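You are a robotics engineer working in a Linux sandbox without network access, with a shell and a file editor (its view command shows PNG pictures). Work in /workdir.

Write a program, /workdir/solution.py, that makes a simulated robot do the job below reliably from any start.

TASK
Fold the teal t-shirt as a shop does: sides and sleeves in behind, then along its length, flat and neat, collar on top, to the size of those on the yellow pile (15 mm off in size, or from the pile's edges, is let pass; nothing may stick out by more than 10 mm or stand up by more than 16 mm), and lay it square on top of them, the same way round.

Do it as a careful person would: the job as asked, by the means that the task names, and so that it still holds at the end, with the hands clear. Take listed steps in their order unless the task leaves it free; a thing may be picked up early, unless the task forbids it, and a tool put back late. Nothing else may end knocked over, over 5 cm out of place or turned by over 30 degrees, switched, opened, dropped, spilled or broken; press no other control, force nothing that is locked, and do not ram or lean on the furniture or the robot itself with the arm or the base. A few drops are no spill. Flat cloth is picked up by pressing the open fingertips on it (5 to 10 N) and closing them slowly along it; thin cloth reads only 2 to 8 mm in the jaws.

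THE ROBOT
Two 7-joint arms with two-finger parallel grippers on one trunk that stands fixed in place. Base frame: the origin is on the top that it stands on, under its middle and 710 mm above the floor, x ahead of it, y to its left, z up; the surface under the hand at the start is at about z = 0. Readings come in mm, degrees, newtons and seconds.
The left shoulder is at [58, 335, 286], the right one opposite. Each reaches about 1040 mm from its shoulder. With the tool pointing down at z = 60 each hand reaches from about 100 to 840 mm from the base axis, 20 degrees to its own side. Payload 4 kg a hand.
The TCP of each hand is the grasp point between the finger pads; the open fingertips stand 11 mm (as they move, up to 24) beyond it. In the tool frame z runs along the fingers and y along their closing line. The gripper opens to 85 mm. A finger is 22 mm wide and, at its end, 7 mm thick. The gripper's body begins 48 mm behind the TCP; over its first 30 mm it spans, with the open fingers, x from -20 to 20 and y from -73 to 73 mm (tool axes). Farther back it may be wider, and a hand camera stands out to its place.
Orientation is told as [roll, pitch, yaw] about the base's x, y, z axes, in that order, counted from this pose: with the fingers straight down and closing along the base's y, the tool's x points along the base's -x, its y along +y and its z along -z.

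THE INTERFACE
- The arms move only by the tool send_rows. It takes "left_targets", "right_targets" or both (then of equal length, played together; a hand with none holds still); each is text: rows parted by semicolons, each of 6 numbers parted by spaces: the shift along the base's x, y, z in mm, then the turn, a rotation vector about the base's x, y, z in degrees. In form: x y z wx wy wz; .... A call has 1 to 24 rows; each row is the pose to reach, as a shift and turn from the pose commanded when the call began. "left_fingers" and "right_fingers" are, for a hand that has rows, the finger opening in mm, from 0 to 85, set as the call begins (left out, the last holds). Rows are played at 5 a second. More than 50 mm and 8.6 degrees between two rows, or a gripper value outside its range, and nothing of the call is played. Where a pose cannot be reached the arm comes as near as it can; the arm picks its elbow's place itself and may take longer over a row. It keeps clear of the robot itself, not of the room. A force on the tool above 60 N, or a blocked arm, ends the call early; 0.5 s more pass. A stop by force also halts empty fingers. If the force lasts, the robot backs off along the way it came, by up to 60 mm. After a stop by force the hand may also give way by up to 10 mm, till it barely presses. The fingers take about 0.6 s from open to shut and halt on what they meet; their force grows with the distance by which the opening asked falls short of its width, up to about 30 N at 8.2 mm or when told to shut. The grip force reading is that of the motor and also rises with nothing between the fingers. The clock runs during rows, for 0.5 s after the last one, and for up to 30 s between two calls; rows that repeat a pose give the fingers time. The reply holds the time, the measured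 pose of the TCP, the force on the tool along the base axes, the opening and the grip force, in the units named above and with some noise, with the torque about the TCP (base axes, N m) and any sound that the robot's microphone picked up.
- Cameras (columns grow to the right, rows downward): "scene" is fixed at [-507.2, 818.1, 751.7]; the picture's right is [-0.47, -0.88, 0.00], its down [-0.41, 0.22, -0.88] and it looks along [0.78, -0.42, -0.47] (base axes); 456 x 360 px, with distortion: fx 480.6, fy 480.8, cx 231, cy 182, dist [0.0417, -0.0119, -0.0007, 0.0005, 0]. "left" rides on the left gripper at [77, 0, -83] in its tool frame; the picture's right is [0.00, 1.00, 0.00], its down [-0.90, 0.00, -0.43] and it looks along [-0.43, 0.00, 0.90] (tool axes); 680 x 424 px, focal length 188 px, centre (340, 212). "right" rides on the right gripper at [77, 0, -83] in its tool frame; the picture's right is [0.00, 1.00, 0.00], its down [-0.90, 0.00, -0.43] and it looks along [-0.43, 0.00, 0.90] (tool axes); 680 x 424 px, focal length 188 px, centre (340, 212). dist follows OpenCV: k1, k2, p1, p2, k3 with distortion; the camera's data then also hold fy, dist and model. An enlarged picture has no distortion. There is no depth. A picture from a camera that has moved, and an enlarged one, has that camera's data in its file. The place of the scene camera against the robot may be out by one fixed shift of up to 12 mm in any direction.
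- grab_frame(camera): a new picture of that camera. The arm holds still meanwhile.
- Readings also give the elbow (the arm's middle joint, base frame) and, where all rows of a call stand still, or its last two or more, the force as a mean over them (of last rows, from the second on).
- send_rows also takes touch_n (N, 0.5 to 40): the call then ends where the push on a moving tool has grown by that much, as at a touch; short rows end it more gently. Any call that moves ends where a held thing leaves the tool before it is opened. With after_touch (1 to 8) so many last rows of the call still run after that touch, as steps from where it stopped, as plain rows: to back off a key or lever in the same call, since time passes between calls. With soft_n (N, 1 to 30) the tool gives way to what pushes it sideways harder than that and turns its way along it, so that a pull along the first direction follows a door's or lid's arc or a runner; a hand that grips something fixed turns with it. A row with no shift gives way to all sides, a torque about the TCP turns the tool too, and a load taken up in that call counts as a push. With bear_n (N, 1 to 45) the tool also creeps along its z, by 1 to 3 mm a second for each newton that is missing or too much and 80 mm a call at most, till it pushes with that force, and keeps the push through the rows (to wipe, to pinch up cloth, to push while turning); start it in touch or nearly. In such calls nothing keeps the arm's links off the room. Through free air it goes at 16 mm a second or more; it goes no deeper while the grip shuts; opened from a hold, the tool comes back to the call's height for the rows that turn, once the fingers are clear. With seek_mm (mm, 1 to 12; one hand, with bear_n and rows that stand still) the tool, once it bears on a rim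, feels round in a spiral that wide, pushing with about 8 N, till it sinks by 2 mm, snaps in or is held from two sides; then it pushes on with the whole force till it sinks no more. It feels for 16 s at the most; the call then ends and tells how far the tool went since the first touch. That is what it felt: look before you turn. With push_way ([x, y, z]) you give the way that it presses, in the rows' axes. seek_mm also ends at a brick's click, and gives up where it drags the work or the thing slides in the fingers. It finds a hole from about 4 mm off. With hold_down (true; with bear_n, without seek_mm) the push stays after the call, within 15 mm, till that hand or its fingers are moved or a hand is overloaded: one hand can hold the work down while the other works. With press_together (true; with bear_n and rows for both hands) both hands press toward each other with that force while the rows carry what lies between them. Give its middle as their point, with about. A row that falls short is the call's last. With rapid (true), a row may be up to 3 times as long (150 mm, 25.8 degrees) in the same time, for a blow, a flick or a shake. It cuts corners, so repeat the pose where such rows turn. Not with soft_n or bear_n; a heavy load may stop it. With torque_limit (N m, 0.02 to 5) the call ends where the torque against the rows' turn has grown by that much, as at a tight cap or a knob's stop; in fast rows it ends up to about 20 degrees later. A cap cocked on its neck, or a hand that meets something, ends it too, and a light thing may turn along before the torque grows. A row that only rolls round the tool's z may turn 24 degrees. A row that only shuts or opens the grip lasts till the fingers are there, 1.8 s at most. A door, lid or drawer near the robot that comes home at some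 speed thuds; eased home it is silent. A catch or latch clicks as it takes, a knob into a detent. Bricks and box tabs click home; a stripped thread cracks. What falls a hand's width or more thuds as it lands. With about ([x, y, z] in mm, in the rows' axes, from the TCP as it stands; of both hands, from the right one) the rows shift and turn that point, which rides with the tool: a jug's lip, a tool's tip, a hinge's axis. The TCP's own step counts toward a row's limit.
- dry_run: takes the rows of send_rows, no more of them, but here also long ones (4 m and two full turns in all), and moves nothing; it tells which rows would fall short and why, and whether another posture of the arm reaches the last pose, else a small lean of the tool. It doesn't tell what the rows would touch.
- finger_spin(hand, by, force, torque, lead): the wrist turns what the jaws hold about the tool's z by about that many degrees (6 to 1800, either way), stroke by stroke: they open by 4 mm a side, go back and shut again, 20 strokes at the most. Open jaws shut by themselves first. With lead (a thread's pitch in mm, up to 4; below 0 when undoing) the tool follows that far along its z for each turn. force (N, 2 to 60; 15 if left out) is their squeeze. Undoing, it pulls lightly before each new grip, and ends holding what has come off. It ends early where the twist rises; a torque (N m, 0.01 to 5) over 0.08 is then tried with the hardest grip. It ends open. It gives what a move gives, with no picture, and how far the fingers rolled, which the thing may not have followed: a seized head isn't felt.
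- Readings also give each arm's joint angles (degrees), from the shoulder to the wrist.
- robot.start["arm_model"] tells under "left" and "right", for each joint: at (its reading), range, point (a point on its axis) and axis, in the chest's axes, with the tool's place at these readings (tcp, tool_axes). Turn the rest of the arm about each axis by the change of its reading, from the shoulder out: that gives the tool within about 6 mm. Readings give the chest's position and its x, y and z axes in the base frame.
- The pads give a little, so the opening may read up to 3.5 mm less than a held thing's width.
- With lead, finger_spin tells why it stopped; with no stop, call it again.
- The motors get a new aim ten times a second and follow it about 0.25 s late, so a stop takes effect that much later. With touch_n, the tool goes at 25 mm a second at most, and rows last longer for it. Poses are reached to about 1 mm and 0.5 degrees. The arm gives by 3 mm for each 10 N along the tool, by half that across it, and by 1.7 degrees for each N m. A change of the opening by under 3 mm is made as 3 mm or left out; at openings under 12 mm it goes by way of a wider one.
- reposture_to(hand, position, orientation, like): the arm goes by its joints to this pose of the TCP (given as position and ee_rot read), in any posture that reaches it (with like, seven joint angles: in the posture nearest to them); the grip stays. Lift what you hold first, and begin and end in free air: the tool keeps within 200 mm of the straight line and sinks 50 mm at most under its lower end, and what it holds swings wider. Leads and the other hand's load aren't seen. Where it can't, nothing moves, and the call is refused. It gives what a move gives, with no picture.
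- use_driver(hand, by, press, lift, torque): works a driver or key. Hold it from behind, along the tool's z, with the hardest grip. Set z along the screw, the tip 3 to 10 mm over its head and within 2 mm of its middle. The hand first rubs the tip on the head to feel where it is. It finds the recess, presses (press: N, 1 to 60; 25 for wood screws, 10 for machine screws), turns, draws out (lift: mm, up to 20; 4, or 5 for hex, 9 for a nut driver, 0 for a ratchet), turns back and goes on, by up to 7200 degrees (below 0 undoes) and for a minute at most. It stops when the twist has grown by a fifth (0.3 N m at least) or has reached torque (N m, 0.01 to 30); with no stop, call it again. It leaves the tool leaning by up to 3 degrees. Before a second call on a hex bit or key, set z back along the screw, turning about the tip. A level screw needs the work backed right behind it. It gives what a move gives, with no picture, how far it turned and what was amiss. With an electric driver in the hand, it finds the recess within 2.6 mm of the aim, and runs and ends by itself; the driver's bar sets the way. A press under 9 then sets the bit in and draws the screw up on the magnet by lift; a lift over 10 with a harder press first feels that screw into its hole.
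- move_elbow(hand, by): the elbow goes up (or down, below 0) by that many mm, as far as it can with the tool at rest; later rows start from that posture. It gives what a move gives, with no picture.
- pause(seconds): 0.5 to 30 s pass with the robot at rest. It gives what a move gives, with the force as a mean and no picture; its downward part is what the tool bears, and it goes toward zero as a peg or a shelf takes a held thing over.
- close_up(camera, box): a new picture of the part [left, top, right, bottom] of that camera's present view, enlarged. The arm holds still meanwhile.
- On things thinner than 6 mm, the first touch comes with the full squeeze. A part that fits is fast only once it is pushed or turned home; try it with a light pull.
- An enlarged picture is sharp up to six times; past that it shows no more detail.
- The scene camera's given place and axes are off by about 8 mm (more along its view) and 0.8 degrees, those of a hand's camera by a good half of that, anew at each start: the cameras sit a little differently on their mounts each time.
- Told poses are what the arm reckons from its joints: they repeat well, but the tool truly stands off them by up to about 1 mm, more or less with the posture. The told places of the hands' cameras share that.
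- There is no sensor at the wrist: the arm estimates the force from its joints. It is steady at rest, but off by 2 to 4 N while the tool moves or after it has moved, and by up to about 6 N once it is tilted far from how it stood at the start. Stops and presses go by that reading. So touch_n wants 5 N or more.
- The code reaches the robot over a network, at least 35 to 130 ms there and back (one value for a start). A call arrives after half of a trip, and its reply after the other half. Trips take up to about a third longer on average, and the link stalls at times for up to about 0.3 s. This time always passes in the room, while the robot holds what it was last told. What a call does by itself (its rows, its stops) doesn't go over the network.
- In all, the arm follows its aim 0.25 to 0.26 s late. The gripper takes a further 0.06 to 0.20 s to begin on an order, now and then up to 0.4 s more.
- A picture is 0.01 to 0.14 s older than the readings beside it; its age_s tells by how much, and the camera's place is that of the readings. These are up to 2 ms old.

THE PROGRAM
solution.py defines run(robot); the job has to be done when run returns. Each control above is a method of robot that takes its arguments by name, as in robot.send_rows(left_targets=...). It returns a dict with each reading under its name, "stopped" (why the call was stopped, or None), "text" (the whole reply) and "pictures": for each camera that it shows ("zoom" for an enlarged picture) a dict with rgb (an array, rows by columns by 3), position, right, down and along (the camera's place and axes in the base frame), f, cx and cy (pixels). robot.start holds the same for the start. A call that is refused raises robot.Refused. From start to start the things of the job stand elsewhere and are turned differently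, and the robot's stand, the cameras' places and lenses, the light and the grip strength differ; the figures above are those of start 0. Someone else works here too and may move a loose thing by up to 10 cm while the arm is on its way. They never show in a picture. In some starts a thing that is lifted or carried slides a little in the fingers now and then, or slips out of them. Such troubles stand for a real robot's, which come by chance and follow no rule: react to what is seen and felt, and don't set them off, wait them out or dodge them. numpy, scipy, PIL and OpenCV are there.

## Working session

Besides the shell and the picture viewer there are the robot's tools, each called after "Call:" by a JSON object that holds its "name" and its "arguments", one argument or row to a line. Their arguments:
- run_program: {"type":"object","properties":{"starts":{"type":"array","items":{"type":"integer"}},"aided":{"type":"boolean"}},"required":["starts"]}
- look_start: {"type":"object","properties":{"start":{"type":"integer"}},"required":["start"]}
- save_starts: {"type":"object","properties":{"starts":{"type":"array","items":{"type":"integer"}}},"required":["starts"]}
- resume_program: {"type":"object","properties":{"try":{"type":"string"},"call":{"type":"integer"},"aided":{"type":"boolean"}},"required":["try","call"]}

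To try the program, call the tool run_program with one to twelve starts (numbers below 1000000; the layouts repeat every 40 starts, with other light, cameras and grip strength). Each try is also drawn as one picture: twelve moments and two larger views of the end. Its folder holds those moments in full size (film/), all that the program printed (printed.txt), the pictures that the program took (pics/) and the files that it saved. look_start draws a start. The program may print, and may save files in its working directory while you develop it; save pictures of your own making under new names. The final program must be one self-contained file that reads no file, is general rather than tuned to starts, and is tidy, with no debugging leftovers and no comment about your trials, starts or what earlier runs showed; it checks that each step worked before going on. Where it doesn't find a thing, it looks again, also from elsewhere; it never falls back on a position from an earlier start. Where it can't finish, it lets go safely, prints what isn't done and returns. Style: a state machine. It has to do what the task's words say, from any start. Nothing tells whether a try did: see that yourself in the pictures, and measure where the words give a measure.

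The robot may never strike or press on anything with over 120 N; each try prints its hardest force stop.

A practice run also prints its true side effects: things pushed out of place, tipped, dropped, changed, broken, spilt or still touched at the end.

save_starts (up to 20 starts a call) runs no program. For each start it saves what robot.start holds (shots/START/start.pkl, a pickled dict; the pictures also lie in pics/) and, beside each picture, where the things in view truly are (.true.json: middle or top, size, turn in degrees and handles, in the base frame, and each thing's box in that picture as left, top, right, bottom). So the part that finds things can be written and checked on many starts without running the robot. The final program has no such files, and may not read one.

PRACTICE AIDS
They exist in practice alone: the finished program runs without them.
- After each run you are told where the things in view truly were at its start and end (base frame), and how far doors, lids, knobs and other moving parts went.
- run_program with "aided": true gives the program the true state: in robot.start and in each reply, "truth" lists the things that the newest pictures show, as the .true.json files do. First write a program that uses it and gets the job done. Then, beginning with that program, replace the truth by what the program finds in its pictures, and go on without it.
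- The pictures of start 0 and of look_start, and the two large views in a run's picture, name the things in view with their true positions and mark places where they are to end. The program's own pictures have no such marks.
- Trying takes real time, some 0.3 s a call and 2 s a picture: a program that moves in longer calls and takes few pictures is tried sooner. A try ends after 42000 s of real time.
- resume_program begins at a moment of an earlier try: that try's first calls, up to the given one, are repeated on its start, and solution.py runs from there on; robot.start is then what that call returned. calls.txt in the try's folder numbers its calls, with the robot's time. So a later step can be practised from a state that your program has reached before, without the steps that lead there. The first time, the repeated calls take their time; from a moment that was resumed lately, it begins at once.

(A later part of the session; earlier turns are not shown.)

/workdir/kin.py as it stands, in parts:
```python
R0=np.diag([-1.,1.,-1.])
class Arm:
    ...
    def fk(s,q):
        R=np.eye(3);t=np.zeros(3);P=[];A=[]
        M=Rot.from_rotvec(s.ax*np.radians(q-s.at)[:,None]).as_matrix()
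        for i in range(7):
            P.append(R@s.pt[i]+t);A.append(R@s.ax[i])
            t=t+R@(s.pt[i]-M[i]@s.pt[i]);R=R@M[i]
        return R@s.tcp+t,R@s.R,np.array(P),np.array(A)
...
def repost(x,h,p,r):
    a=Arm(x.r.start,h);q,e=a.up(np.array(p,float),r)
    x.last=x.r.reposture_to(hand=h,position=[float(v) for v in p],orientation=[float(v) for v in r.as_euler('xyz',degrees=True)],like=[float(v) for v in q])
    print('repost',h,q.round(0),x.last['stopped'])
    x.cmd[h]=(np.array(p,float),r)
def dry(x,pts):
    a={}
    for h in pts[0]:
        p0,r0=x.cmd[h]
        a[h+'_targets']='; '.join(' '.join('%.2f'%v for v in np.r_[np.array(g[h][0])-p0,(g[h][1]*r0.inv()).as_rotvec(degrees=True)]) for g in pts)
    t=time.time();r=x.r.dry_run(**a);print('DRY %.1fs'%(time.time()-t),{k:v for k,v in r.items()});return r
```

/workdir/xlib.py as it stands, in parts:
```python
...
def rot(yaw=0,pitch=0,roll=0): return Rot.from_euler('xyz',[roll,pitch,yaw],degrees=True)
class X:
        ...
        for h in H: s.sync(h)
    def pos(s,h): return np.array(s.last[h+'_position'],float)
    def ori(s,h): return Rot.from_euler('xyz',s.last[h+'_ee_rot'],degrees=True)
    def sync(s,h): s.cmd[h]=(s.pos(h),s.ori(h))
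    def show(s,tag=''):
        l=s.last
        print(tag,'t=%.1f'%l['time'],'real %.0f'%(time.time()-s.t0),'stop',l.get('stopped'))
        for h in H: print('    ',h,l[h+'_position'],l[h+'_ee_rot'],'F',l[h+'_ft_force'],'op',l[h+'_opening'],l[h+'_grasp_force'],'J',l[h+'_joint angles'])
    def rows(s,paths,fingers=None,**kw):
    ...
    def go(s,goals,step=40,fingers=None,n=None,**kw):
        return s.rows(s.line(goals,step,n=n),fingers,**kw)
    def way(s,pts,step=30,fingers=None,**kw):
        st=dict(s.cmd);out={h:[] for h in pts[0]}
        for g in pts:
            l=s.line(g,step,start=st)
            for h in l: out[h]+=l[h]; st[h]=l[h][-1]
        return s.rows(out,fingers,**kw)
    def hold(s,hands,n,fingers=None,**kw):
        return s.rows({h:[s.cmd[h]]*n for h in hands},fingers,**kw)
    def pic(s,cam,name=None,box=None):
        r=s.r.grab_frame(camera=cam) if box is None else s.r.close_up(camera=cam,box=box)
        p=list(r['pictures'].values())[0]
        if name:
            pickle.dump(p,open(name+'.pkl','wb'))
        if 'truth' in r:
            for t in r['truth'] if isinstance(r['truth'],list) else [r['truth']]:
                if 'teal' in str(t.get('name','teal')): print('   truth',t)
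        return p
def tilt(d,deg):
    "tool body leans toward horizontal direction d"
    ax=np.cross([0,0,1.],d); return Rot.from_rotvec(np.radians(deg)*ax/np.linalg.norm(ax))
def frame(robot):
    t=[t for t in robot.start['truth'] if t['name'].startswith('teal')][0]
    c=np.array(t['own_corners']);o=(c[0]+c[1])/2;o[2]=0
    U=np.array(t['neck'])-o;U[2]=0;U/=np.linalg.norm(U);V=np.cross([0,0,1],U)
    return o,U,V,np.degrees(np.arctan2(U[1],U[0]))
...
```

```bash
cd /workdir; cat >> kin.py <<'E'
def follow(a,q,p,r,n=2):
    q=np.array(q,float);T=r.as_matrix()@R0
    for k in range(n):
        t,R,P,A=a.fk(q)
        e=np.r_[(p-t)/1000,Rot.from_matrix(T@R.T).as_rotvec()]
        J=np.vstack([np.cross(A,t-P).T/1000,A.T])
        q+=np.degrees(J.T@np.linalg.solve(J@J.T+1e-5*np.eye(6),e))
    return q
def balls(a,q):
    t,R,P,A=a.fk(q);B=[]
    def seg(p,q_,r,n): B.extend(np.r_[p+(q_-p)*k,r] for k in np.linspace(0,1,n))
    seg(P[0]*[1,1,0],P[1],48,8);seg(P[1],P[3],52,12);seg(P[3],P[5],48,9);seg(P[5],t-85*R[:,2],42,8)
    for i in (1,3,5): seg(P[i]-25*A[i],P[i]+25*A[i],46,2)
    for l,r in (((75,0,-95),25),((60,0,-150),30),((60,30,-150),22),((60,-30,-150),22),((-40,0,-105),24),((0,40,-50),24),((0,-40,-50),24),((0,0,0),22)): B.append(np.r_[t+R@l,r])
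    return np.array(B)
def gap(A,B): return (np.linalg.norm(A[:,None,:3]-B[None,:,:3],axis=2)-A[:,None,3]-B[None,:,3]).min()
E
cat > mock0.py <<'E'
import sys,pickle,json,os
exec(open('solution.py').read())
class Mock:
    class Refused(Exception):pass
    def __init__(s,n):
        s.start=pickle.load(open(f'shots/{n%40}/start.pkl','rb'))
        s.start['truth']=sum([json.load(open(f'shots/{n%40}/pics/000_{c}.true.json'))['things'] for c in ('left','right','scene')],[])
        s.a={h:Arm(s.start,h) for h in H};s.q={h:np.array(s.start[h+'_joint angles']) for h in H};s.t=0
        s.c={h:(np.array(s.start[h+'_position']),rot()) for h in H}
    def rep(s):
        d=dict(s.start);d['time']=s.t;d['pictures']={'x':None}
        for h in H: d[h+'_position']=s.c[h][0].round(1).tolist();d[h+'_ee_rot']=s.c[h][1].as_euler('xyz',degrees=True).round(1).tolist();d[h+'_joint angles']=s.q[h].round(0).tolist()
        return d
    def grab_frame(s,camera): return s.rep()
    def reposture_to(s,hand,position,orientation,like):
        s.q[hand]=np.array(like);s.c[hand]=(np.array(position),Rot.from_euler('xyz',orientation,degrees=True));return s.rep()
    def send_rows(s,**k):
        rows={h:np.array([r.split() for r in k[h+'_targets'].split(';')],float) for h in H if h+'_targets' in k}
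        c0=dict(s.c);g=1e9;ym=-1e9;j6=99;err=0;j4=0;j7=0
        for i in range(len(list(rows.values())[0])):
            for h in rows:
                r=rows[h][i];new=(c0[h][0]+r[:3],Rot.from_rotvec(r[3:],degrees=True)*c0[h][1])
                assert np.linalg.norm(new[0]-s.c[h][0])<=50 and np.degrees((new[1]*s.c[h][1].inv()).magnitude())<8.6
                s.c[h]=new;s.q[h]=follow(s.a[h],s.q[h],*new,3);j6=min(j6,s.q[h][5]);j4=max(j4,s.q[h][3]);j7=max(j7,abs(s.q[h][6]));err=max(err,np.linalg.norm(s.a[h].fk(s.q[h])[0]-new[0]))
            B=[balls(s.a[h],s.q[h]) for h in H];g=min(g,gap(*B));ym=max(ym,(B[0][:,1]+B[0][:,3]).max());s.t+=.2
        s.t+=.5;print('      rows %d gap %.0f ymax %.0f j6 %.0f j4 %.0f j7 %.0f err %.0f'%(i+1,g,ym,j6,j4,j7,err))
        return s.rep()
n=int(sys.argv[1]);os.makedirs(f'tmp/x_start{n}',exist_ok=True);m=Mock(n);os.chdir(f'tmp/x_start{n}');run(m)
E
cat > e4.py <<'E'
import os
def teal(x,cams=('left',)):
    out=None
    for c in cams:
        r=x.r.grab_frame(camera=c)
        for t in r['truth']:
            if t['name'].startswith('teal'): out=t
    print('   T',{k:out[k] for k in ('centre','corners','top_z','own_corners','neck')} if out else None)
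    return out
def pinch(x,hands,mode):
    x.rows({h:[(x.cmd[h][0]-[0,0,1.5*k],x.cmd[h][1]) for k in (1,2,2)] for h in hands},bear_n=7); x.show('bear')
    for h in hands: x.cmd[h]=(x.pos(h),x.cmd[h][1])
    if mode=='fast': x.hold(hands,1,fingers={h:0 for h in hands})
    else: x.hold(hands,1,fingers={h:0 for h in hands},bear_n=7)
    x.show('shut')
    for h in hands: x.cmd[h]=(x.pos(h),x.cmd[h][1])
def run(robot):
    var=int(os.getcwd().split('start')[-1])//40
    x=X(robot)
    o,U,V,a=frame(robot)
    pile=max([t for t in robot.start['truth'] if t['name'].startswith('folded')],key=lambda t:t['centre'][2]) if any(t['name'].startswith('folded') for t in robot.start['truth']) else {'centre':[197,-102,30],'yaw':-12}
    P=lambda u,v,z:o+u*U+v*V+z*Z
    us={'left':345,'right':22}
    R={'left':rot(a),'right':rot(a-180)}
    for h in H: repost(x,h,P(us[h],-40,200),R[h])
    #      v1  drag2 mode  opL  dragL carry
    cfg=[(88,  0,'slow',30, 20,'crease'),
         (65, 50,'slow',40, 50,'scoop'),
         (78, 25,'fast',30, 50,'collar'),
         (78, 25,'slow',40, 20,'crease'),
         (65, 50,'fast',36, 80,'scoop'),
         (88, 10,'slow',36, 50,'collar')][var%6]
    v1,d2,mode,opL,dL,carry=cfg;print(cfg)
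    t=None
    for s in (-1,1):
        vp=v1 if s==-1 else 88
        drag=50 if s==-1 else d2
        if s==1:
            c=np.array(t['own_corners']);c[:,2]=0
            d=c[3]-c[0];ang=np.arctan2(d[1],d[0])-np.arctan2(80,302)
            U=np.array([np.cos(ang),np.sin(ang),0]);V=np.cross(Z,U);o=c[0]-150.5*V
        G=lambda v,z:{h:(P(us[h],s*v,z),R[h]) for h in H}
        x.way([G(vp,70),G(vp,29)],step=45,fingers={h:30 for h in H})
        pinch(x,H,mode)
        e=vp-13+drag; L=230-vp-15
        if drag>=25: pts=[(vp-20,45),(vp-15-140,24+L+15),(e-50-(L-45)-25-min(drag,50)+25,24+L-5),(e-45-min(drag,50),24+45),(e-10,31),(e,29)]
        else: pts=[(vp-20,45),(vp-15-140,24+L+15),(e-L-5,24+L-5),(e-55,24+45),(e-10,31),(e,29)]
        x.way([G(*p) for p in pts],step=28 if var<3 else 22); x.show('down'); teal(x,('left','right'))
        x.hold(H,1,fingers={h:24 for h in H})
        x.way([G(e,60),G(e-70,200)],step=45); x.show('off')
        t=teal(x,('left','right'))
    c=np.array(t['corners']);c[:,2]=0;n=np.array(t['neck'])*[1,1,0]
    c=c[np.argsort((c-n)@U)];hm=(c[0]+c[1])/2;top=(c[2]+c[3])/2
    U=n-hm;U/=np.linalg.norm(U);V=np.cross(Z,U);o=hm;a=np.degrees(np.arctan2(U[1],U[0]))
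    print('strip',o,a)
    vs={'left':-76,'right':76};R={'left':rot(a+90),'right':rot(a-90)}
    tl=6
    G=lambda u,z,k=0:{h:(P(u,vs[h]+np.sign(vs[h])*k,z),tilt(np.sign(vs[h])*V,tl)*R[h]) for h in H}
    repost(x,'right',P(50,130,160),R['right'])
    x.way([G(188,130,30),G(188,70),G(188,33)],step=45,fingers={h:opL for h in H}); x.show('above')
    pinch(x,H,mode); teal(x,('left','right'))
    e=188+opL/2-dL
    x.way([G(200,50),G(390,24+200)],step=28); x.show('up'); teal(x,('left','right','scene'))
    x.way([G(385,24+175),G(e+60+min(dL,50),24+60),G(e+10,36),G(e,33)],step=28); x.show('down'); teal(x,('left','scene'))
    x.hold(H,1,fingers={h:30 for h in H})
    x.way([G(e,65),G(e+60,180,20)],step=45); x.show('off')
    t=teal(x,('left','right','scene'))
    x.go({'right':([480,-380,250],R['right'])},step=45)
    n=np.array(t['neck'])*[1,1,0];c=np.array(t['corners'])
    uc=np.sort((c-o)@U)[:2].mean();vc=((c-o)@V).mean();un=(n-o)@U
    print('packet',uc,un,vc)
    b=np.radians(pile['yaw']+90);PU=np.array([np.cos(b),np.sin(b),0]);pc=np.array(pile['centre'])*[1,1,0];pa=pile['yaw']+90
    L=lambda p,r:{'left':(p,r)}
    r0=rot(a+90);r1=rot(pa+90);D=-PU
    if carry=='crease':
        p=P(uc+10,vc,0);r0=tilt(-U,6)*r0
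        x.way([L(p+70*Z,r0),L(p+31*Z,r0)],step=45,fingers={'left':40});pinch(x,['left'],mode);inw=U;end=pc+D*85
    elif carry=='collar':
        p=P(un-12,(n-o)@V,0);r0=tilt(U,6)*r0
        x.way([L(p+70*Z,r0),L(p+31*Z,r0)],step=45,fingers={'left':50});pinch(x,['left'],mode);inw=-U;D=PU;end=pc+D*65
    else:
        r0=tilt(-U,45)*r0;r1=tilt(D,45)*r1;p=P(uc-20,vc,0)
        x.way([L(p+90*Z,r0),L(p+42*Z,r0)],step=45,fingers={'left':44})
        x.rows({'left':[(p+38*Z,r0)]*3},bear_n=4);x.show('bear');x.sync('left');teal(x)
        x.go(L(x.pos('left')+40*U,r0),step=12);x.show('in');teal(x)
        x.hold(['left'],1,fingers={'left':0});x.show('shut');inw=U;end=pc+D*95
    teal(x,('left','scene'))
    p=x.pos('left')*[1,1,0]
    x.way([L(p+inw*15+60*Z,r0),L(p+inw*130+250*Z,r0)],step=28);x.show('up');teal(x,('left','scene'))
    x.way([L(end-D*215+(41+24+205)*Z,r1)],step=28);x.show('over');teal(x,('left','scene'))
    x.way([L(end-D*205+(41+24+170)*Z,r1),L(end-D*85+(41+24+55)*Z,r1),L(end-D*10+(41+36)*Z,r1),L(end+(41+31)*Z,r1)],step=25);x.show('down');teal(x,('left','scene'))
    x.hold(['left'],1,fingers={'left':36})
    if carry=='scoop': x.way([L(end+D*45+(41+40)*Z,r1),L(end+D*45+140*Z,r1)],step=30)
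    else: x.way([L(end+110*Z,r1)],step=30)
    x.way([L(pc+[40,0,230],rot(pa+90))],step=45);x.show('end');teal(x,('left','scene'))
    x.pic('left','endz',[190,30,490,260])
E
cat xlib.py kin.py e4.py > solution.py; sed -e "s/^def teal(x,cams=('left',)):/def teal(x,cams=('left',)):\n    return FAKE(x)/" solution.py > tmp/sol_fake.py; cat >> tmp/sol_fake.py <<'E'
def FAKE(x):
    t=x.last['time']
    d=dict(centre=[512,59,2],own_corners=[[380,-147,2],[562,-143,2],[499,150,1],[299,159,3]],neck=[515,237,2],corners=[[605,-143,2],[604,220,2],[425,220,2],[425,-143,2]],top_z=2)
    if t>33: d['corners']=[[605,20,2],[604,220,2],[425,220,2],[425,20,2]]
    return d
X.pic=lambda *a:None
E
sed "s#open('solution.py')#open('tmp/sol_fake.py')#" mock0.py > tmp/mock0.py; for s in 32 72 112; do python3 tmp/mock0.py $s | grep -v -E '^ +(left|right)' | tr '\n' '|' | sed 's/ real [0-9]* stop None|/\n/g; s/      //g'; done
```

```text
repost left [15. 32. -0. 83.  0. 65. 75.] None|repost right [23. 35. -0. 77.  0. 68. 68.] None|(88, 0, 'slow', 30, 20, 'crease')|rows 5 gap 123 ymax 406 j6 47 j4 83 j7 76 err 0|rows 3 gap 123 ymax 406 j6 47 j4 83 j7 76 err 0|bear t=2.6
rows 1 gap 123 ymax 406 j6 47 j4 83 j7 76 err 0|shut t=3.3
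rows 19 gap 123 ymax 406 j6 45 j4 106 j7 77 err 0|down t=7.6
rows 1 gap 123 ymax 406 j6 52 j4 73 j7 77 err 0|rows 5 gap 123 ymax 406 j6 56 j4 80 j7 77 err 0|off t=9.8
rows 6 gap 123 ymax 406 j6 28 j4 114 j7 75 err 0|rows 3 gap 123 ymax 405 j6 27 j4 114 j7 71 err 0|bear t=12.6
rows 1 gap 123 ymax 405 j6 27 j4 114 j7 71 err 0|shut t=13.3
rows 17 gap 123 ymax 406 j6 29 j4 112 j7 76 err 0|down t=17.2
rows 1 gap 123 ymax 405 j6 29 j4 112 j7 71 err 0|rows 5 gap 123 ymax 405 j6 34 j4 111 j7 74 err 0|off t=19.4
strip [ 515. -143.    0.] 90.0|repost right [ 36.  23.  -0. 108.   0.  50. 144.] None|rows 15 gap -1 ymax 405 j6 37 j4 107 j7 143 err 0|above t=22.9
rows 3 gap 23 ymax 401 j6 37 j4 93 j7 130 err 0|bear t=24.0
rows 1 gap 23 ymax 401 j6 37 j4 93 j7 130 err 0|shut t=24.7
rows 11 gap -47 ymax 405 j6 41 j4 90 j7 129 err 0|up t=27.4
rows 12 gap -35 ymax 405 j6 37 j4 93 j7 130 err 0|down t=30.3
rows 1 gap 22 ymax 401 j6 37 j4 93 j7 130 err 0|rows 4 gap -15 ymax 403 j6 41 j4 93 j7 130 err 0|off t=32.3
rows 11 gap 11 ymax 403 j6 57 j4 101 j7 190 err 0|packet 0.0 380.0 0.25|rows 8 gap 91 ymax 401 j6 73 j4 57 j7 39 err 0|rows 3 gap 90 ymax 394 j6 72 j4 48 j7 39 err 0|bear t=38.2
rows 1 gap 90 ymax 394 j6 72 j4 48 j7 39 err 0|shut t=38.9
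rows 10 gap 101 ymax 396 j6 73 j4 60 j7 39 err 0|up t=41.4
rows 11 gap 212 ymax 395 j6 67 j4 106 j7 46 err 0|over t=44.1
rows 14 gap 55 ymax 383 j6 48 j4 109 j7 55 err 0|down t=47.4
rows 1 gap 55 ymax 383 j6 50 j4 88 j7 55 err 0|rows 2 gap 51 ymax 383 j6 52 j4 87 j7 56 err 0|rows 4 gap 71 ymax 383 j6 57 j4 89 j7 54 err 0|end t=50.3
repost left [15. 32. -0. 83.  0. 65. 75.] None|repost right [23. 35. -0. 77.  0. 68. 68.] None|(65, 50, 'slow', 40, 50, 'scoop')|rows 4 gap 123 ymax 406 j6 44 j4 88 j7 76 err 0|rows 3 gap 123 ymax 406 j6 44 j4 88 j7 76 err 0|bear t=2.4
rows 1 gap 123 ymax 406 j6 44 j4 88 j7 76 err 0|shut t=3.1
rows 21 gap 123 ymax 406 j6 42 j4 112 j7 77 err 0|down t=7.8
rows 1 gap 123 ymax 406 j6 49 j4 79 j7 77 err 0|rows 5 gap 123 ymax 406 j6 53 j4 85 j7 77 err 0|off t=10.0
rows 5 gap 123 ymax 405 j6 28 j4 114 j7 74 err 0|rows 3 gap 123 ymax 405 j6 27 j4 114 j7 70 err 0|bear t=12.6
rows 1 gap 123 ymax 405 j6 27 j4 114 j7 70 err 0|shut t=13.3
rows 19 gap 123 ymax 406 j6 23 j4 121 j7 76 err 0|down t=17.6
rows 1 gap 123 ymax 405 j6 23 j4 121 j7 69 err 0|rows 5 gap 123 ymax 405 j6 29 j4 120 j7 72 err 0|off t=19.8
strip [ 515. -143.    0.] 90.0|repost right [ 36.  23.  -0. 108.   0.  50. 144.] None|rows 15 gap -0 ymax 405 j6 37 j4 107 j7 143 err 0|above t=23.3
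rows 3 gap 23 ymax 401 j6 37 j4 93 j7 130 err 0|bear t=24.4
rows 1 gap 23 ymax 401 j6 37 j4 93 j7 130 err 0|shut t=25.1
rows 11 gap -47 ymax 405 j6 41 j4 90 j7 129 err 0|up t=27.8
rows 12 gap -35 ymax 405 j6 34 j4 97 j7 132 err 0|down t=30.7
rows 1 gap 23 ymax 401 j6 34 j4 97 j7 132 err 0|rows 4 gap -14 ymax 402 j6 39 j4 96 j7 132 err 0|off t=32.7
rows 11 gap 15 ymax 402 j6 56 j4 101 j7 190 err 0|packet 0.0 380.0 0.25|rows 9 gap 62 ymax 852 j6 -347 j4 336 j7 964 err 1194|rows 3 gap 193 ymax 595 j6 72 j4 3041 j7 1788 err 806|bear t=38.8
rows 4 gap 10 ymax 586 j6 -705 j4 3962 j7 1831 err 1338|in t=40.1
rows 1 gap 519 ymax 880 j6 -360 j4 2281 j7 1168 err 1130|shut t=40.8
rows 9 gap 6 ymax 656 j6 -1886 j4 7605 j7 1787 err 950|up t=43.1
rows 11 gap 35 ymax 390 j6 -933 j4 7639 j7 1835 err 0|over t=45.8
rows 14 gap -52 ymax 389 j6 -882 j4 7639 j7 1924 err 14|down t=49.1
rows 1 gap -52 ymax 382 j6 -848 j4 7543 j7 1927 err 20|rows 4 gap -42 ymax 403 j6 -977 j4 7581 j7 2161 err 578|rows 6 gap -62 ymax 452 j6 -947 j4 7198 j7 2402 err 346|end t=52.8
repost left [15. 32. -0. 83.  0. 65. 75.] None|repost right [23. 35. -0. 77.  0. 68. 68.] None|(78, 25, 'fast', 30, 50, 'collar')|rows 5 gap 123 ymax 406 j6 46 j4 85 j7 76 err 0|rows 3 gap 123 ymax 406 j6 45 j4 85 j7 76 err 0|bear t=2.6
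rows 1 gap 123 ymax 406 j6 45 j4 85 j7 76 err 0|shut t=3.3
rows 19 gap 123 ymax 406 j6 44 j4 109 j7 77 err 0|down t=7.6
rows 1 gap 123 ymax 406 j6 51 j4 76 j7 77 err 0|rows 5 gap 123 ymax 406 j6 54 j4 82 j7 77 err 0|off t=9.8
rows 5 gap 123 ymax 405 j6 28 j4 114 j7 74 err 0|rows 3 gap 123 ymax 405 j6 27 j4 114 j7 71 err 0|bear t=12.4
rows 1 gap 123 ymax 405 j6 27 j4 114 j7 71 err 0|shut t=13.1
rows 18 gap 123 ymax 406 j6 26 j4 117 j7 76 err 0|down t=17.2
rows 1 gap 123 ymax 405 j6 26 j4 117 j7 70 err 0|rows 5 gap 123 ymax 405 j6 31 j4 116 j7 73 err 0|off t=19.4
strip [ 515. -143.    0.] 90.0|repost right [ 36.  23.  -0. 108.   0.  50. 144.] None|rows 15 gap -1 ymax 405 j6 37 j4 107 j7 143 err 0|above t=22.9
rows 3 gap 23 ymax 401 j6 37 j4 93 j7 130 err 0|bear t=24.0
rows 1 gap 23 ymax 401 j6 37 j4 93 j7 130 err 0|shut t=24.7
rows 11 gap -47 ymax 405 j6 41 j4 90 j7 129 err 0|up t=27.4
rows 12 gap -35 ymax 405 j6 34 j4 98 j7 132 err 0|down t=30.3
rows 1 gap 23 ymax 400 j6 34 j4 98 j7 132 err 0|rows 4 gap -14 ymax 402 j6 38 j4 97 j7 132 err 0|off t=32.3
rows 11 gap 16 ymax 402 j6 56 j4 102 j7 190 err 0|packet 0.0 380.0 0.25|rows 6 gap 374 ymax 405 j6 37 j4 104 j7 13 err 0|rows 3 gap 467 ymax 405 j6 36 j4 104 j7 13 err 0|bear t=37.8
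rows 1 gap 467 ymax 405 j6 36 j4 104 j7 13 err 0|shut t=38.5
rows 10 gap 354 ymax 405 j6 38 j4 103 j7 14 err 0|up t=41.0
rows 18 gap -17 ymax 400 j6 69 j4 85 j7 63 err 0|over t=45.1
rows 14 gap -11 ymax 384 j6 34 j4 114 j7 62 err 0|down t=48.4
rows 1 gap 201 ymax 384 j6 34 j4 114 j7 46 err 0|rows 2 gap 197 ymax 384 j6 38 j4 114 j7 47 err 0|rows 4 gap 133 ymax 383 j6 47 j4 107 j7 50 err 0|end t=51.3
```

```bash
cd /workdir; python3 - <<'E'
s=open('e4.py').read()
s=s.replace("us={'left':345,'right':22}\n    R={'left':rot(a),'right':rot(a-180)}\n    for h in H: repost(x,h,P(us[h],-40,200),R[h])",
"us={'left':22,'right':345}\n    R={'left':rot(a+180),'right':rot(a-180)}\n    for h in ('right','left'): repost(x,h,P(us[h],60 if h=='left' else -100,200),R[h])")
s=s.replace("50,'scoop'","50,'crease'").replace("80,'scoop'","80,'collar'")
s=s.replace("vs={'left':-76,'right':76};R={'left':rot(a+90),'right':rot(a-90)}","vs={'left':76,'right':-76};R={'left':rot(a+270),'right':rot(a+90)}")
s=s.replace("    repost(x,'right',P(50,130,160),R['right'])\n","    x.go({'left':(P(60,110,180),None),'right':(P(330,-110,180),None)},step=45)\n")
s=s.replace("tl=6\n","tl=4\n")
i=s.index("    x.go({'right':([480,-380,250]")
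s=s[:i]+"""    A='right' if carry=='crease' else 'left'
    if A=='left': x.go({'right':([480,-280,250],R['right'])},step=45)
    else: x.way([{'left':([420,400,280],rot(a+250))},{'left':([150,680,280],rot(a+250))}],step=45)
"""+s[s.index("    n=np.array(t['neck'])*[1,1,0];c=np.array(t['corners'])\n    uc"):]
i=s.index("    L=lambda p,r:")
s=s[:i]+s[i:].replace("'left'","A").replace("r0=rot(a+90);r1=rot(pa+90)","k=90 if A=='left' else -90;r0=rot(a+k);r1=rot(pa+k)").replace("rot(pa+90))]","r1)]").replace("pc+[40,0,230]","pc+[0,0,230]")
s=s.replace("k=90 if A=='left' else -90;","k=90;").replace("    if carry=='crease':\n        p=P(uc+10","    if A=='left': x.go(L(x.pos(A),rot(a+180)))\n    if carry=='crease':\n        p=P(uc+10")
open('e4.py','w').write(s)
E
cat xlib.py kin.py e4.py > solution.py; sed -e "s/^def teal(x,cams=('left',)):/def teal(x,cams=('left',)):\n    return FAKE(x)/" solution.py > tmp/sol_fake.py; cat >> tmp/sol_fake.py <<'E'
def FAKE(x):
    t=x.last['time'];o,U,V,a=frame(x.r);P=lambda u,v:(o+u*U+v*V).tolist()
    d=dict(centre=[512,59,2],own_corners=[P(0,150.5),P(0,-30),P(300,0),P(302,230.5)],neck=P(385,0),corners=[P(0,90),P(0,-90),P(370,90),P(370,-90)],top_z=2)
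    if t>30: d['corners']=[P(160,90),P(160,-90),P(370,90),P(370,-90)]
    return d
X.pic=lambda *a:None
E
for s in 34 74 114; do python3 tmp/mock0.py $s | grep -v -E '^ +(left|right)' | tr '\n' '|' | sed 's/ real [0-9]* stop None|/\n/g; s/      //g'; done;  grep -o '"own_corners[^l]*' shots/34/pics/000_left.true.json
```

```text
repost right [ 25.  40.   0.  68.   0.  72. -17.] None|repost left [ 60.  13.   0. 113.   0.  54. -68.] None|(88, 0, 'slow', 30, 20, 'crease')|rows 6 gap 43 ymax 391 j6 38 j4 111 j7 74 err 0|rows 3 gap 54 ymax 388 j6 38 j4 97 j7 74 err 0|bear t=2.8
rows 1 gap 55 ymax 388 j6 38 j4 97 j7 74 err 0|shut t=3.5
rows 19 gap 37 ymax 392 j6 37 j4 117 j7 75 err 0|down t=7.8
rows 1 gap 37 ymax 388 j6 43 j4 89 j7 75 err 0|rows 5 gap 26 ymax 389 j6 47 j4 93 j7 75 err 0|off t=10.0
rows 6 gap 53 ymax 393 j6 18 j4 129 j7 72 err 0|rows 3 gap 99 ymax 392 j6 17 j4 129 j7 66 err 0|bear t=12.8
rows 1 gap 99 ymax 392 j6 17 j4 129 j7 66 err 0|shut t=13.5
rows 17 gap 34 ymax 392 j6 19 j4 127 j7 73 err 0|down t=17.4
rows 1 gap 99 ymax 392 j6 19 j4 127 j7 67 err 0|rows 5 gap 50 ymax 392 j6 25 j4 126 j7 71 err 0|off t=19.6
strip [221.5 -36.    0. ] 7.761814996115835|rows 3 gap 103 ymax 395 j6 49 j4 119 j7 67 err 0|rows 15 gap 39 ymax 397 j6 29 j4 119 j7 113 err 0|above t=24.2
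rows 3 gap 39 ymax 397 j6 29 j4 113 j7 109 err 0|bear t=25.3
rows 1 gap 39 ymax 397 j6 29 j4 113 j7 109 err 0|shut t=26.0
rows 11 gap 39 ymax 402 j6 33 j4 111 j7 110 err 0|up t=28.7
rows 12 gap 39 ymax 402 j6 29 j4 114 j7 109 err 0|down t=31.6
rows 1 gap 39 ymax 397 j6 29 j4 114 j7 109 err 0|rows 4 gap 39 ymax 397 j6 34 j4 113 j7 112 err 0|off t=33.6
rows 17 gap 117 ymax 778 j6 57 j4 111 j7 107 err 0|packet 160.0 385.0000000000001 2.4868995751603507e-14|rows 5 gap 326 ymax 778 j6 28 j4 110 j7 112 err 0|rows 3 gap 326 ymax 778 j6 27 j4 110 j7 110 err 0|bear t=40.1
rows 1 gap 326 ymax 778 j6 27 j4 110 j7 110 err 0|shut t=40.8
rows 10 gap 332 ymax 778 j6 30 j4 108 j7 111 err 0|up t=43.3
rows 14 gap 198 ymax 778 j6 74 j4 4593 j7 1273 err 1326|over t=46.6
rows 14 gap -49 ymax 778 j6 99 j4 4331 j7 1563 err 1357|down t=49.9
rows 1 gap -8 ymax 778 j6 99 j4 2115 j7 315 err 0|rows 2 gap -17 ymax 778 j6 99 j4 2118 j7 316 err 0|rows 4 gap -3 ymax 778 j6 99 j4 2237 j7 381 err 153|end t=52.8
repost right [ 25.  40.   0.  68.   0.  72. -17.] None|repost left [ 60.  13.   0. 113.   0.  54. -68.] None|(65, 50, 'slow', 40, 50, 'crease')|rows 6 gap 55 ymax 391 j6 36 j4 112 j7 74 err 0|rows 3 gap 66 ymax 389 j6 35 j4 102 j7 74 err 0|bear t=2.8
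rows 1 gap 66 ymax 389 j6 35 j4 102 j7 74 err 0|shut t=3.5
rows 21 gap 47 ymax 393 j6 35 j4 122 j7 75 err 0|down t=8.2
rows 1 gap 47 ymax 388 j6 40 j4 94 j7 75 err 0|rows 5 gap 38 ymax 389 j6 44 j4 98 j7 75 err 0|off t=10.4
rows 5 gap 62 ymax 392 j6 18 j4 129 j7 71 err 0|rows 3 gap 99 ymax 392 j6 17 j4 129 j7 66 err 0|bear t=13.0
rows 1 gap 99 ymax 392 j6 17 j4 129 j7 66 err 0|shut t=13.7
rows 19 gap 34 ymax 394 j6 13 j4 135 j7 73 err 0|down t=18.0
rows 1 gap 100 ymax 394 j6 13 j4 135 j7 63 err 0|rows 5 gap 62 ymax 394 j6 20 j4 134 j7 68 err 0|off t=20.2
strip [221.5 -36.    0. ] 7.761814996115835|rows 4 gap 99 ymax 395 j6 49 j4 119 j7 66 err 0|rows 15 gap 39 ymax 397 j6 29 j4 119 j7 113 err 0|above t=25.0
rows 3 gap 39 ymax 397 j6 29 j4 113 j7 109 err 0|bear t=26.1
rows 1 gap 39 ymax 397 j6 29 j4 113 j7 109 err 0|shut t=26.8
rows 11 gap 39 ymax 402 j6 33 j4 111 j7 110 err 0|up t=29.5
rows 12 gap 39 ymax 402 j6 27 j4 117 j7 111 err 0|down t=32.4
rows 1 gap 39 ymax 396 j6 27 j4 117 j7 111 err 0|rows 4 gap 39 ymax 396 j6 32 j4 116 j7 114 err 0|off t=34.4
rows 17 gap 117 ymax 778 j6 55 j4 111 j7 109 err 0|packet 160.0 385.0000000000001 2.4868995751603507e-14|rows 5 gap 326 ymax 778 j6 28 j4 110 j7 112 err 0|rows 3 gap 326 ymax 778 j6 27 j4 110 j7 110 err 0|bear t=40.9
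rows 1 gap 326 ymax 778 j6 27 j4 110 j7 110 err 0|shut t=41.6
rows 10 gap 332 ymax 778 j6 30 j4 108 j7 111 err 0|up t=44.1
rows 14 gap 199 ymax 778 j6 74 j4 2316 j7 1825 err 1063|over t=47.4
rows 14 gap -11 ymax 778 j6 99 j4 7697 j7 3237 err 1434|down t=50.7
rows 1 gap -11 ymax 778 j6 99 j4 7518 j7 2522 err 0|rows 2 gap -18 ymax 778 j6 99 j4 7520 j7 2522 err 0|rows 4 gap -5 ymax 778 j6 99 j4 7561 j7 2516 err 49|end t=53.6
repost right [ 25.  40.   0.  68.   0.  72. -17.] None|repost left [ 60.  13.   0. 113.   0.  54. -68.] None|(78, 25, 'fast', 30, 50, 'collar')|rows 6 gap 49 ymax 391 j6 37 j4 111 j7 74 err 0|rows 3 gap 59 ymax 389 j6 37 j4 99 j7 74 err 0|bear t=2.8
rows 1 gap 60 ymax 389 j6 37 j4 99 j7 74 err 0|shut t=3.5
rows 19 gap 41 ymax 392 j6 36 j4 120 j7 75 err 0|down t=7.8
rows 1 gap 41 ymax 388 j6 42 j4 91 j7 75 err 0|rows 5 gap 31 ymax 389 j6 46 j4 95 j7 75 err 0|off t=10.0
rows 6 gap 56 ymax 392 j6 18 j4 129 j7 72 err 0|rows 3 gap 99 ymax 392 j6 17 j4 129 j7 66 err 0|bear t=12.8
rows 1 gap 99 ymax 392 j6 17 j4 129 j7 66 err 0|shut t=13.5
rows 18 gap 34 ymax 393 j6 16 j4 131 j7 73 err 0|down t=17.6
rows 1 gap 100 ymax 393 j6 16 j4 131 j7 65 err 0|rows 5 gap 56 ymax 393 j6 23 j4 130 j7 69 err 0|off t=19.8
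strip [221.5 -36.    0. ] 7.761814996115835|rows 4 gap 95 ymax 395 j6 49 j4 119 j7 67 err 0|rows 15 gap 39 ymax 397 j6 29 j4 119 j7 113 err 0|above t=24.6
rows 3 gap 39 ymax 397 j6 29 j4 113 j7 109 err 0|bear t=25.7
rows 1 gap 39 ymax 397 j6 29 j4 113 j7 109 err 0|shut t=26.4
rows 11 gap 39 ymax 402 j6 33 j4 111 j7 110 err 0|up t=29.1
rows 12 gap 39 ymax 402 j6 26 j4 118 j7 111 err 0|down t=32.0
rows 1 gap 39 ymax 396 j6 26 j4 118 j7 111 err 0|rows 4 gap 39 ymax 396 j6 31 j4 117 j7 115 err 0|off t=34.0
rows 5 gap 114 ymax 396 j6 58 j4 100 j7 93 err 0|packet 160.0 385.0000000000001 2.4868995751603507e-14|rows 12 gap 246 ymax 400 j6 54 j4 103 j7 108 err 0|rows 13 gap 203 ymax 404 j6 55 j4 98 j7 46 err 0|rows 3 gap 205 ymax 404 j6 66 j4 57 j7 46 err 0|bear t=42.6
rows 1 gap 205 ymax 404 j6 66 j4 57 j7 46 err 0|shut t=43.3
rows 10 gap 116 ymax 404 j6 67 j4 69 j7 46 err 0|up t=45.8
rows 17 gap 135 ymax 433 j6 66 j4 134 j7 75 err 0|over t=49.7
rows 14 gap 457 ymax 432 j6 22 j4 146 j7 97 err 0|down t=53.0
rows 1 gap 461 ymax 429 j6 22 j4 136 j7 97 err 0|rows 2 gap 456 ymax 429 j6 27 j4 135 j7 95 err 0|rows 4 gap 459 ymax 427 j6 37 j4 133 j7 91 err 0|end t=55.9
"own_corners": [[201.0, 113.0, 2.0], [242.0, -185.0, 3.0], [556.0, -223.0, 3.0], [494.0, 233.0, 3.0]], "
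```

```bash
cd /workdir; python3 - <<'E'
s=open('e4.py').read()
s=s.replace("A='right' if carry=='crease' else 'left'","A='left'")
s=s.replace("k=90;r0=rot(a+k);r1=rot(pa+k);D=-PU","D=PU;r0=rot(a+(270 if carry=='crease' else 90));r1=tilt(D,15)*rot(pa+90)")
s=s.replace("    if A=='left': x.go(L(x.pos(A),rot(a+180)))\n","    if carry!='crease': x.go(L(x.pos(A),rot(a+180)))\n")
s=s.replace("    x.way([L(end-D*215+(41+24+205)*Z,r1)]","    x.way([L((x.pos(A)+end+270*Z)/2,rot(a+(180 if carry=='crease' else 90))),L(end-D*215+(41+24+205)*Z,r1)]")
s=s.replace("x.way([L(pc+[0,0,230],r1)]","x.way([L(pc+[40,0,230],rot(pa+90))]")
open('e4.py','w').write(s)
E
cat xlib.py kin.py e4.py > solution.py; (sed -e "s/^def teal(x,cams=('left',)):/def teal(x,cams=('left',)):\n    return FAKE(x)/" solution.py; sed -n '/^def FAKE/,$p' tmp/sol_fake.py) > tmp/s2.py; mv tmp/s2.py tmp/sol_fake.py
for s in 34 114; do python3 tmp/mock0.py $s | grep -v -E '^ +(left|right)' | tr '\n' '|' | sed 's/ real [0-9]* stop None|/\n/g; s/      //g' | tail -6; done
```

```text
rows 5 gap 114 ymax 397 j6 60 j4 97 j7 92 err 0|packet 160.0 385.0000000000001 2.4868995751603507e-14|rows 5 gap 171 ymax 395 j6 33 j4 105 j7 131 err 0|rows 3 gap 171 ymax 390 j6 32 j4 105 j7 129 err 0|bear t=37.7
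rows 1 gap 171 ymax 390 j6 32 j4 105 j7 129 err 0|shut t=38.4
rows 10 gap 141 ymax 395 j6 35 j4 103 j7 129 err 0|up t=40.9
rows 24 gap 159 ymax 454 j6 67 j4 130 j7 116 err 0|over t=46.2
rows 14 gap 429 ymax 449 j6 46 j4 135 j7 105 err 0|down t=49.5
rows 1 gap 439 ymax 443 j6 47 j4 119 j7 105 err 0|rows 2 gap 432 ymax 443 j6 50 j4 118 j7 104 err 0|rows 3 gap 430 ymax 435 j6 53 j4 124 j7 99 err 0|end t=52.2
rows 5 gap 114 ymax 396 j6 58 j4 100 j7 93 err 0|packet 160.0 385.0000000000001 2.4868995751603507e-14|rows 12 gap 246 ymax 400 j6 54 j4 103 j7 108 err 0|rows 13 gap 203 ymax 404 j6 55 j4 98 j7 46 err 0|rows 3 gap 205 ymax 404 j6 66 j4 57 j7 46 err 0|bear t=42.6
rows 1 gap 205 ymax 404 j6 66 j4 57 j7 46 err 0|shut t=43.3
rows 10 gap 116 ymax 404 j6 67 j4 69 j7 46 err 0|up t=45.8
rows 19 gap 141 ymax 408 j6 66 j4 131 j7 87 err 0|over t=50.1
rows 14 gap 475 ymax 442 j6 43 j4 137 j7 87 err 0|down t=53.4
rows 1 gap 497 ymax 442 j6 43 j4 122 j7 87 err 0|rows 2 gap 489 ymax 442 j6 46 j4 121 j7 87 err 0|rows 3 gap 475 ymax 434 j6 52 j4 124 j7 87 err 0|end t=56.1
```

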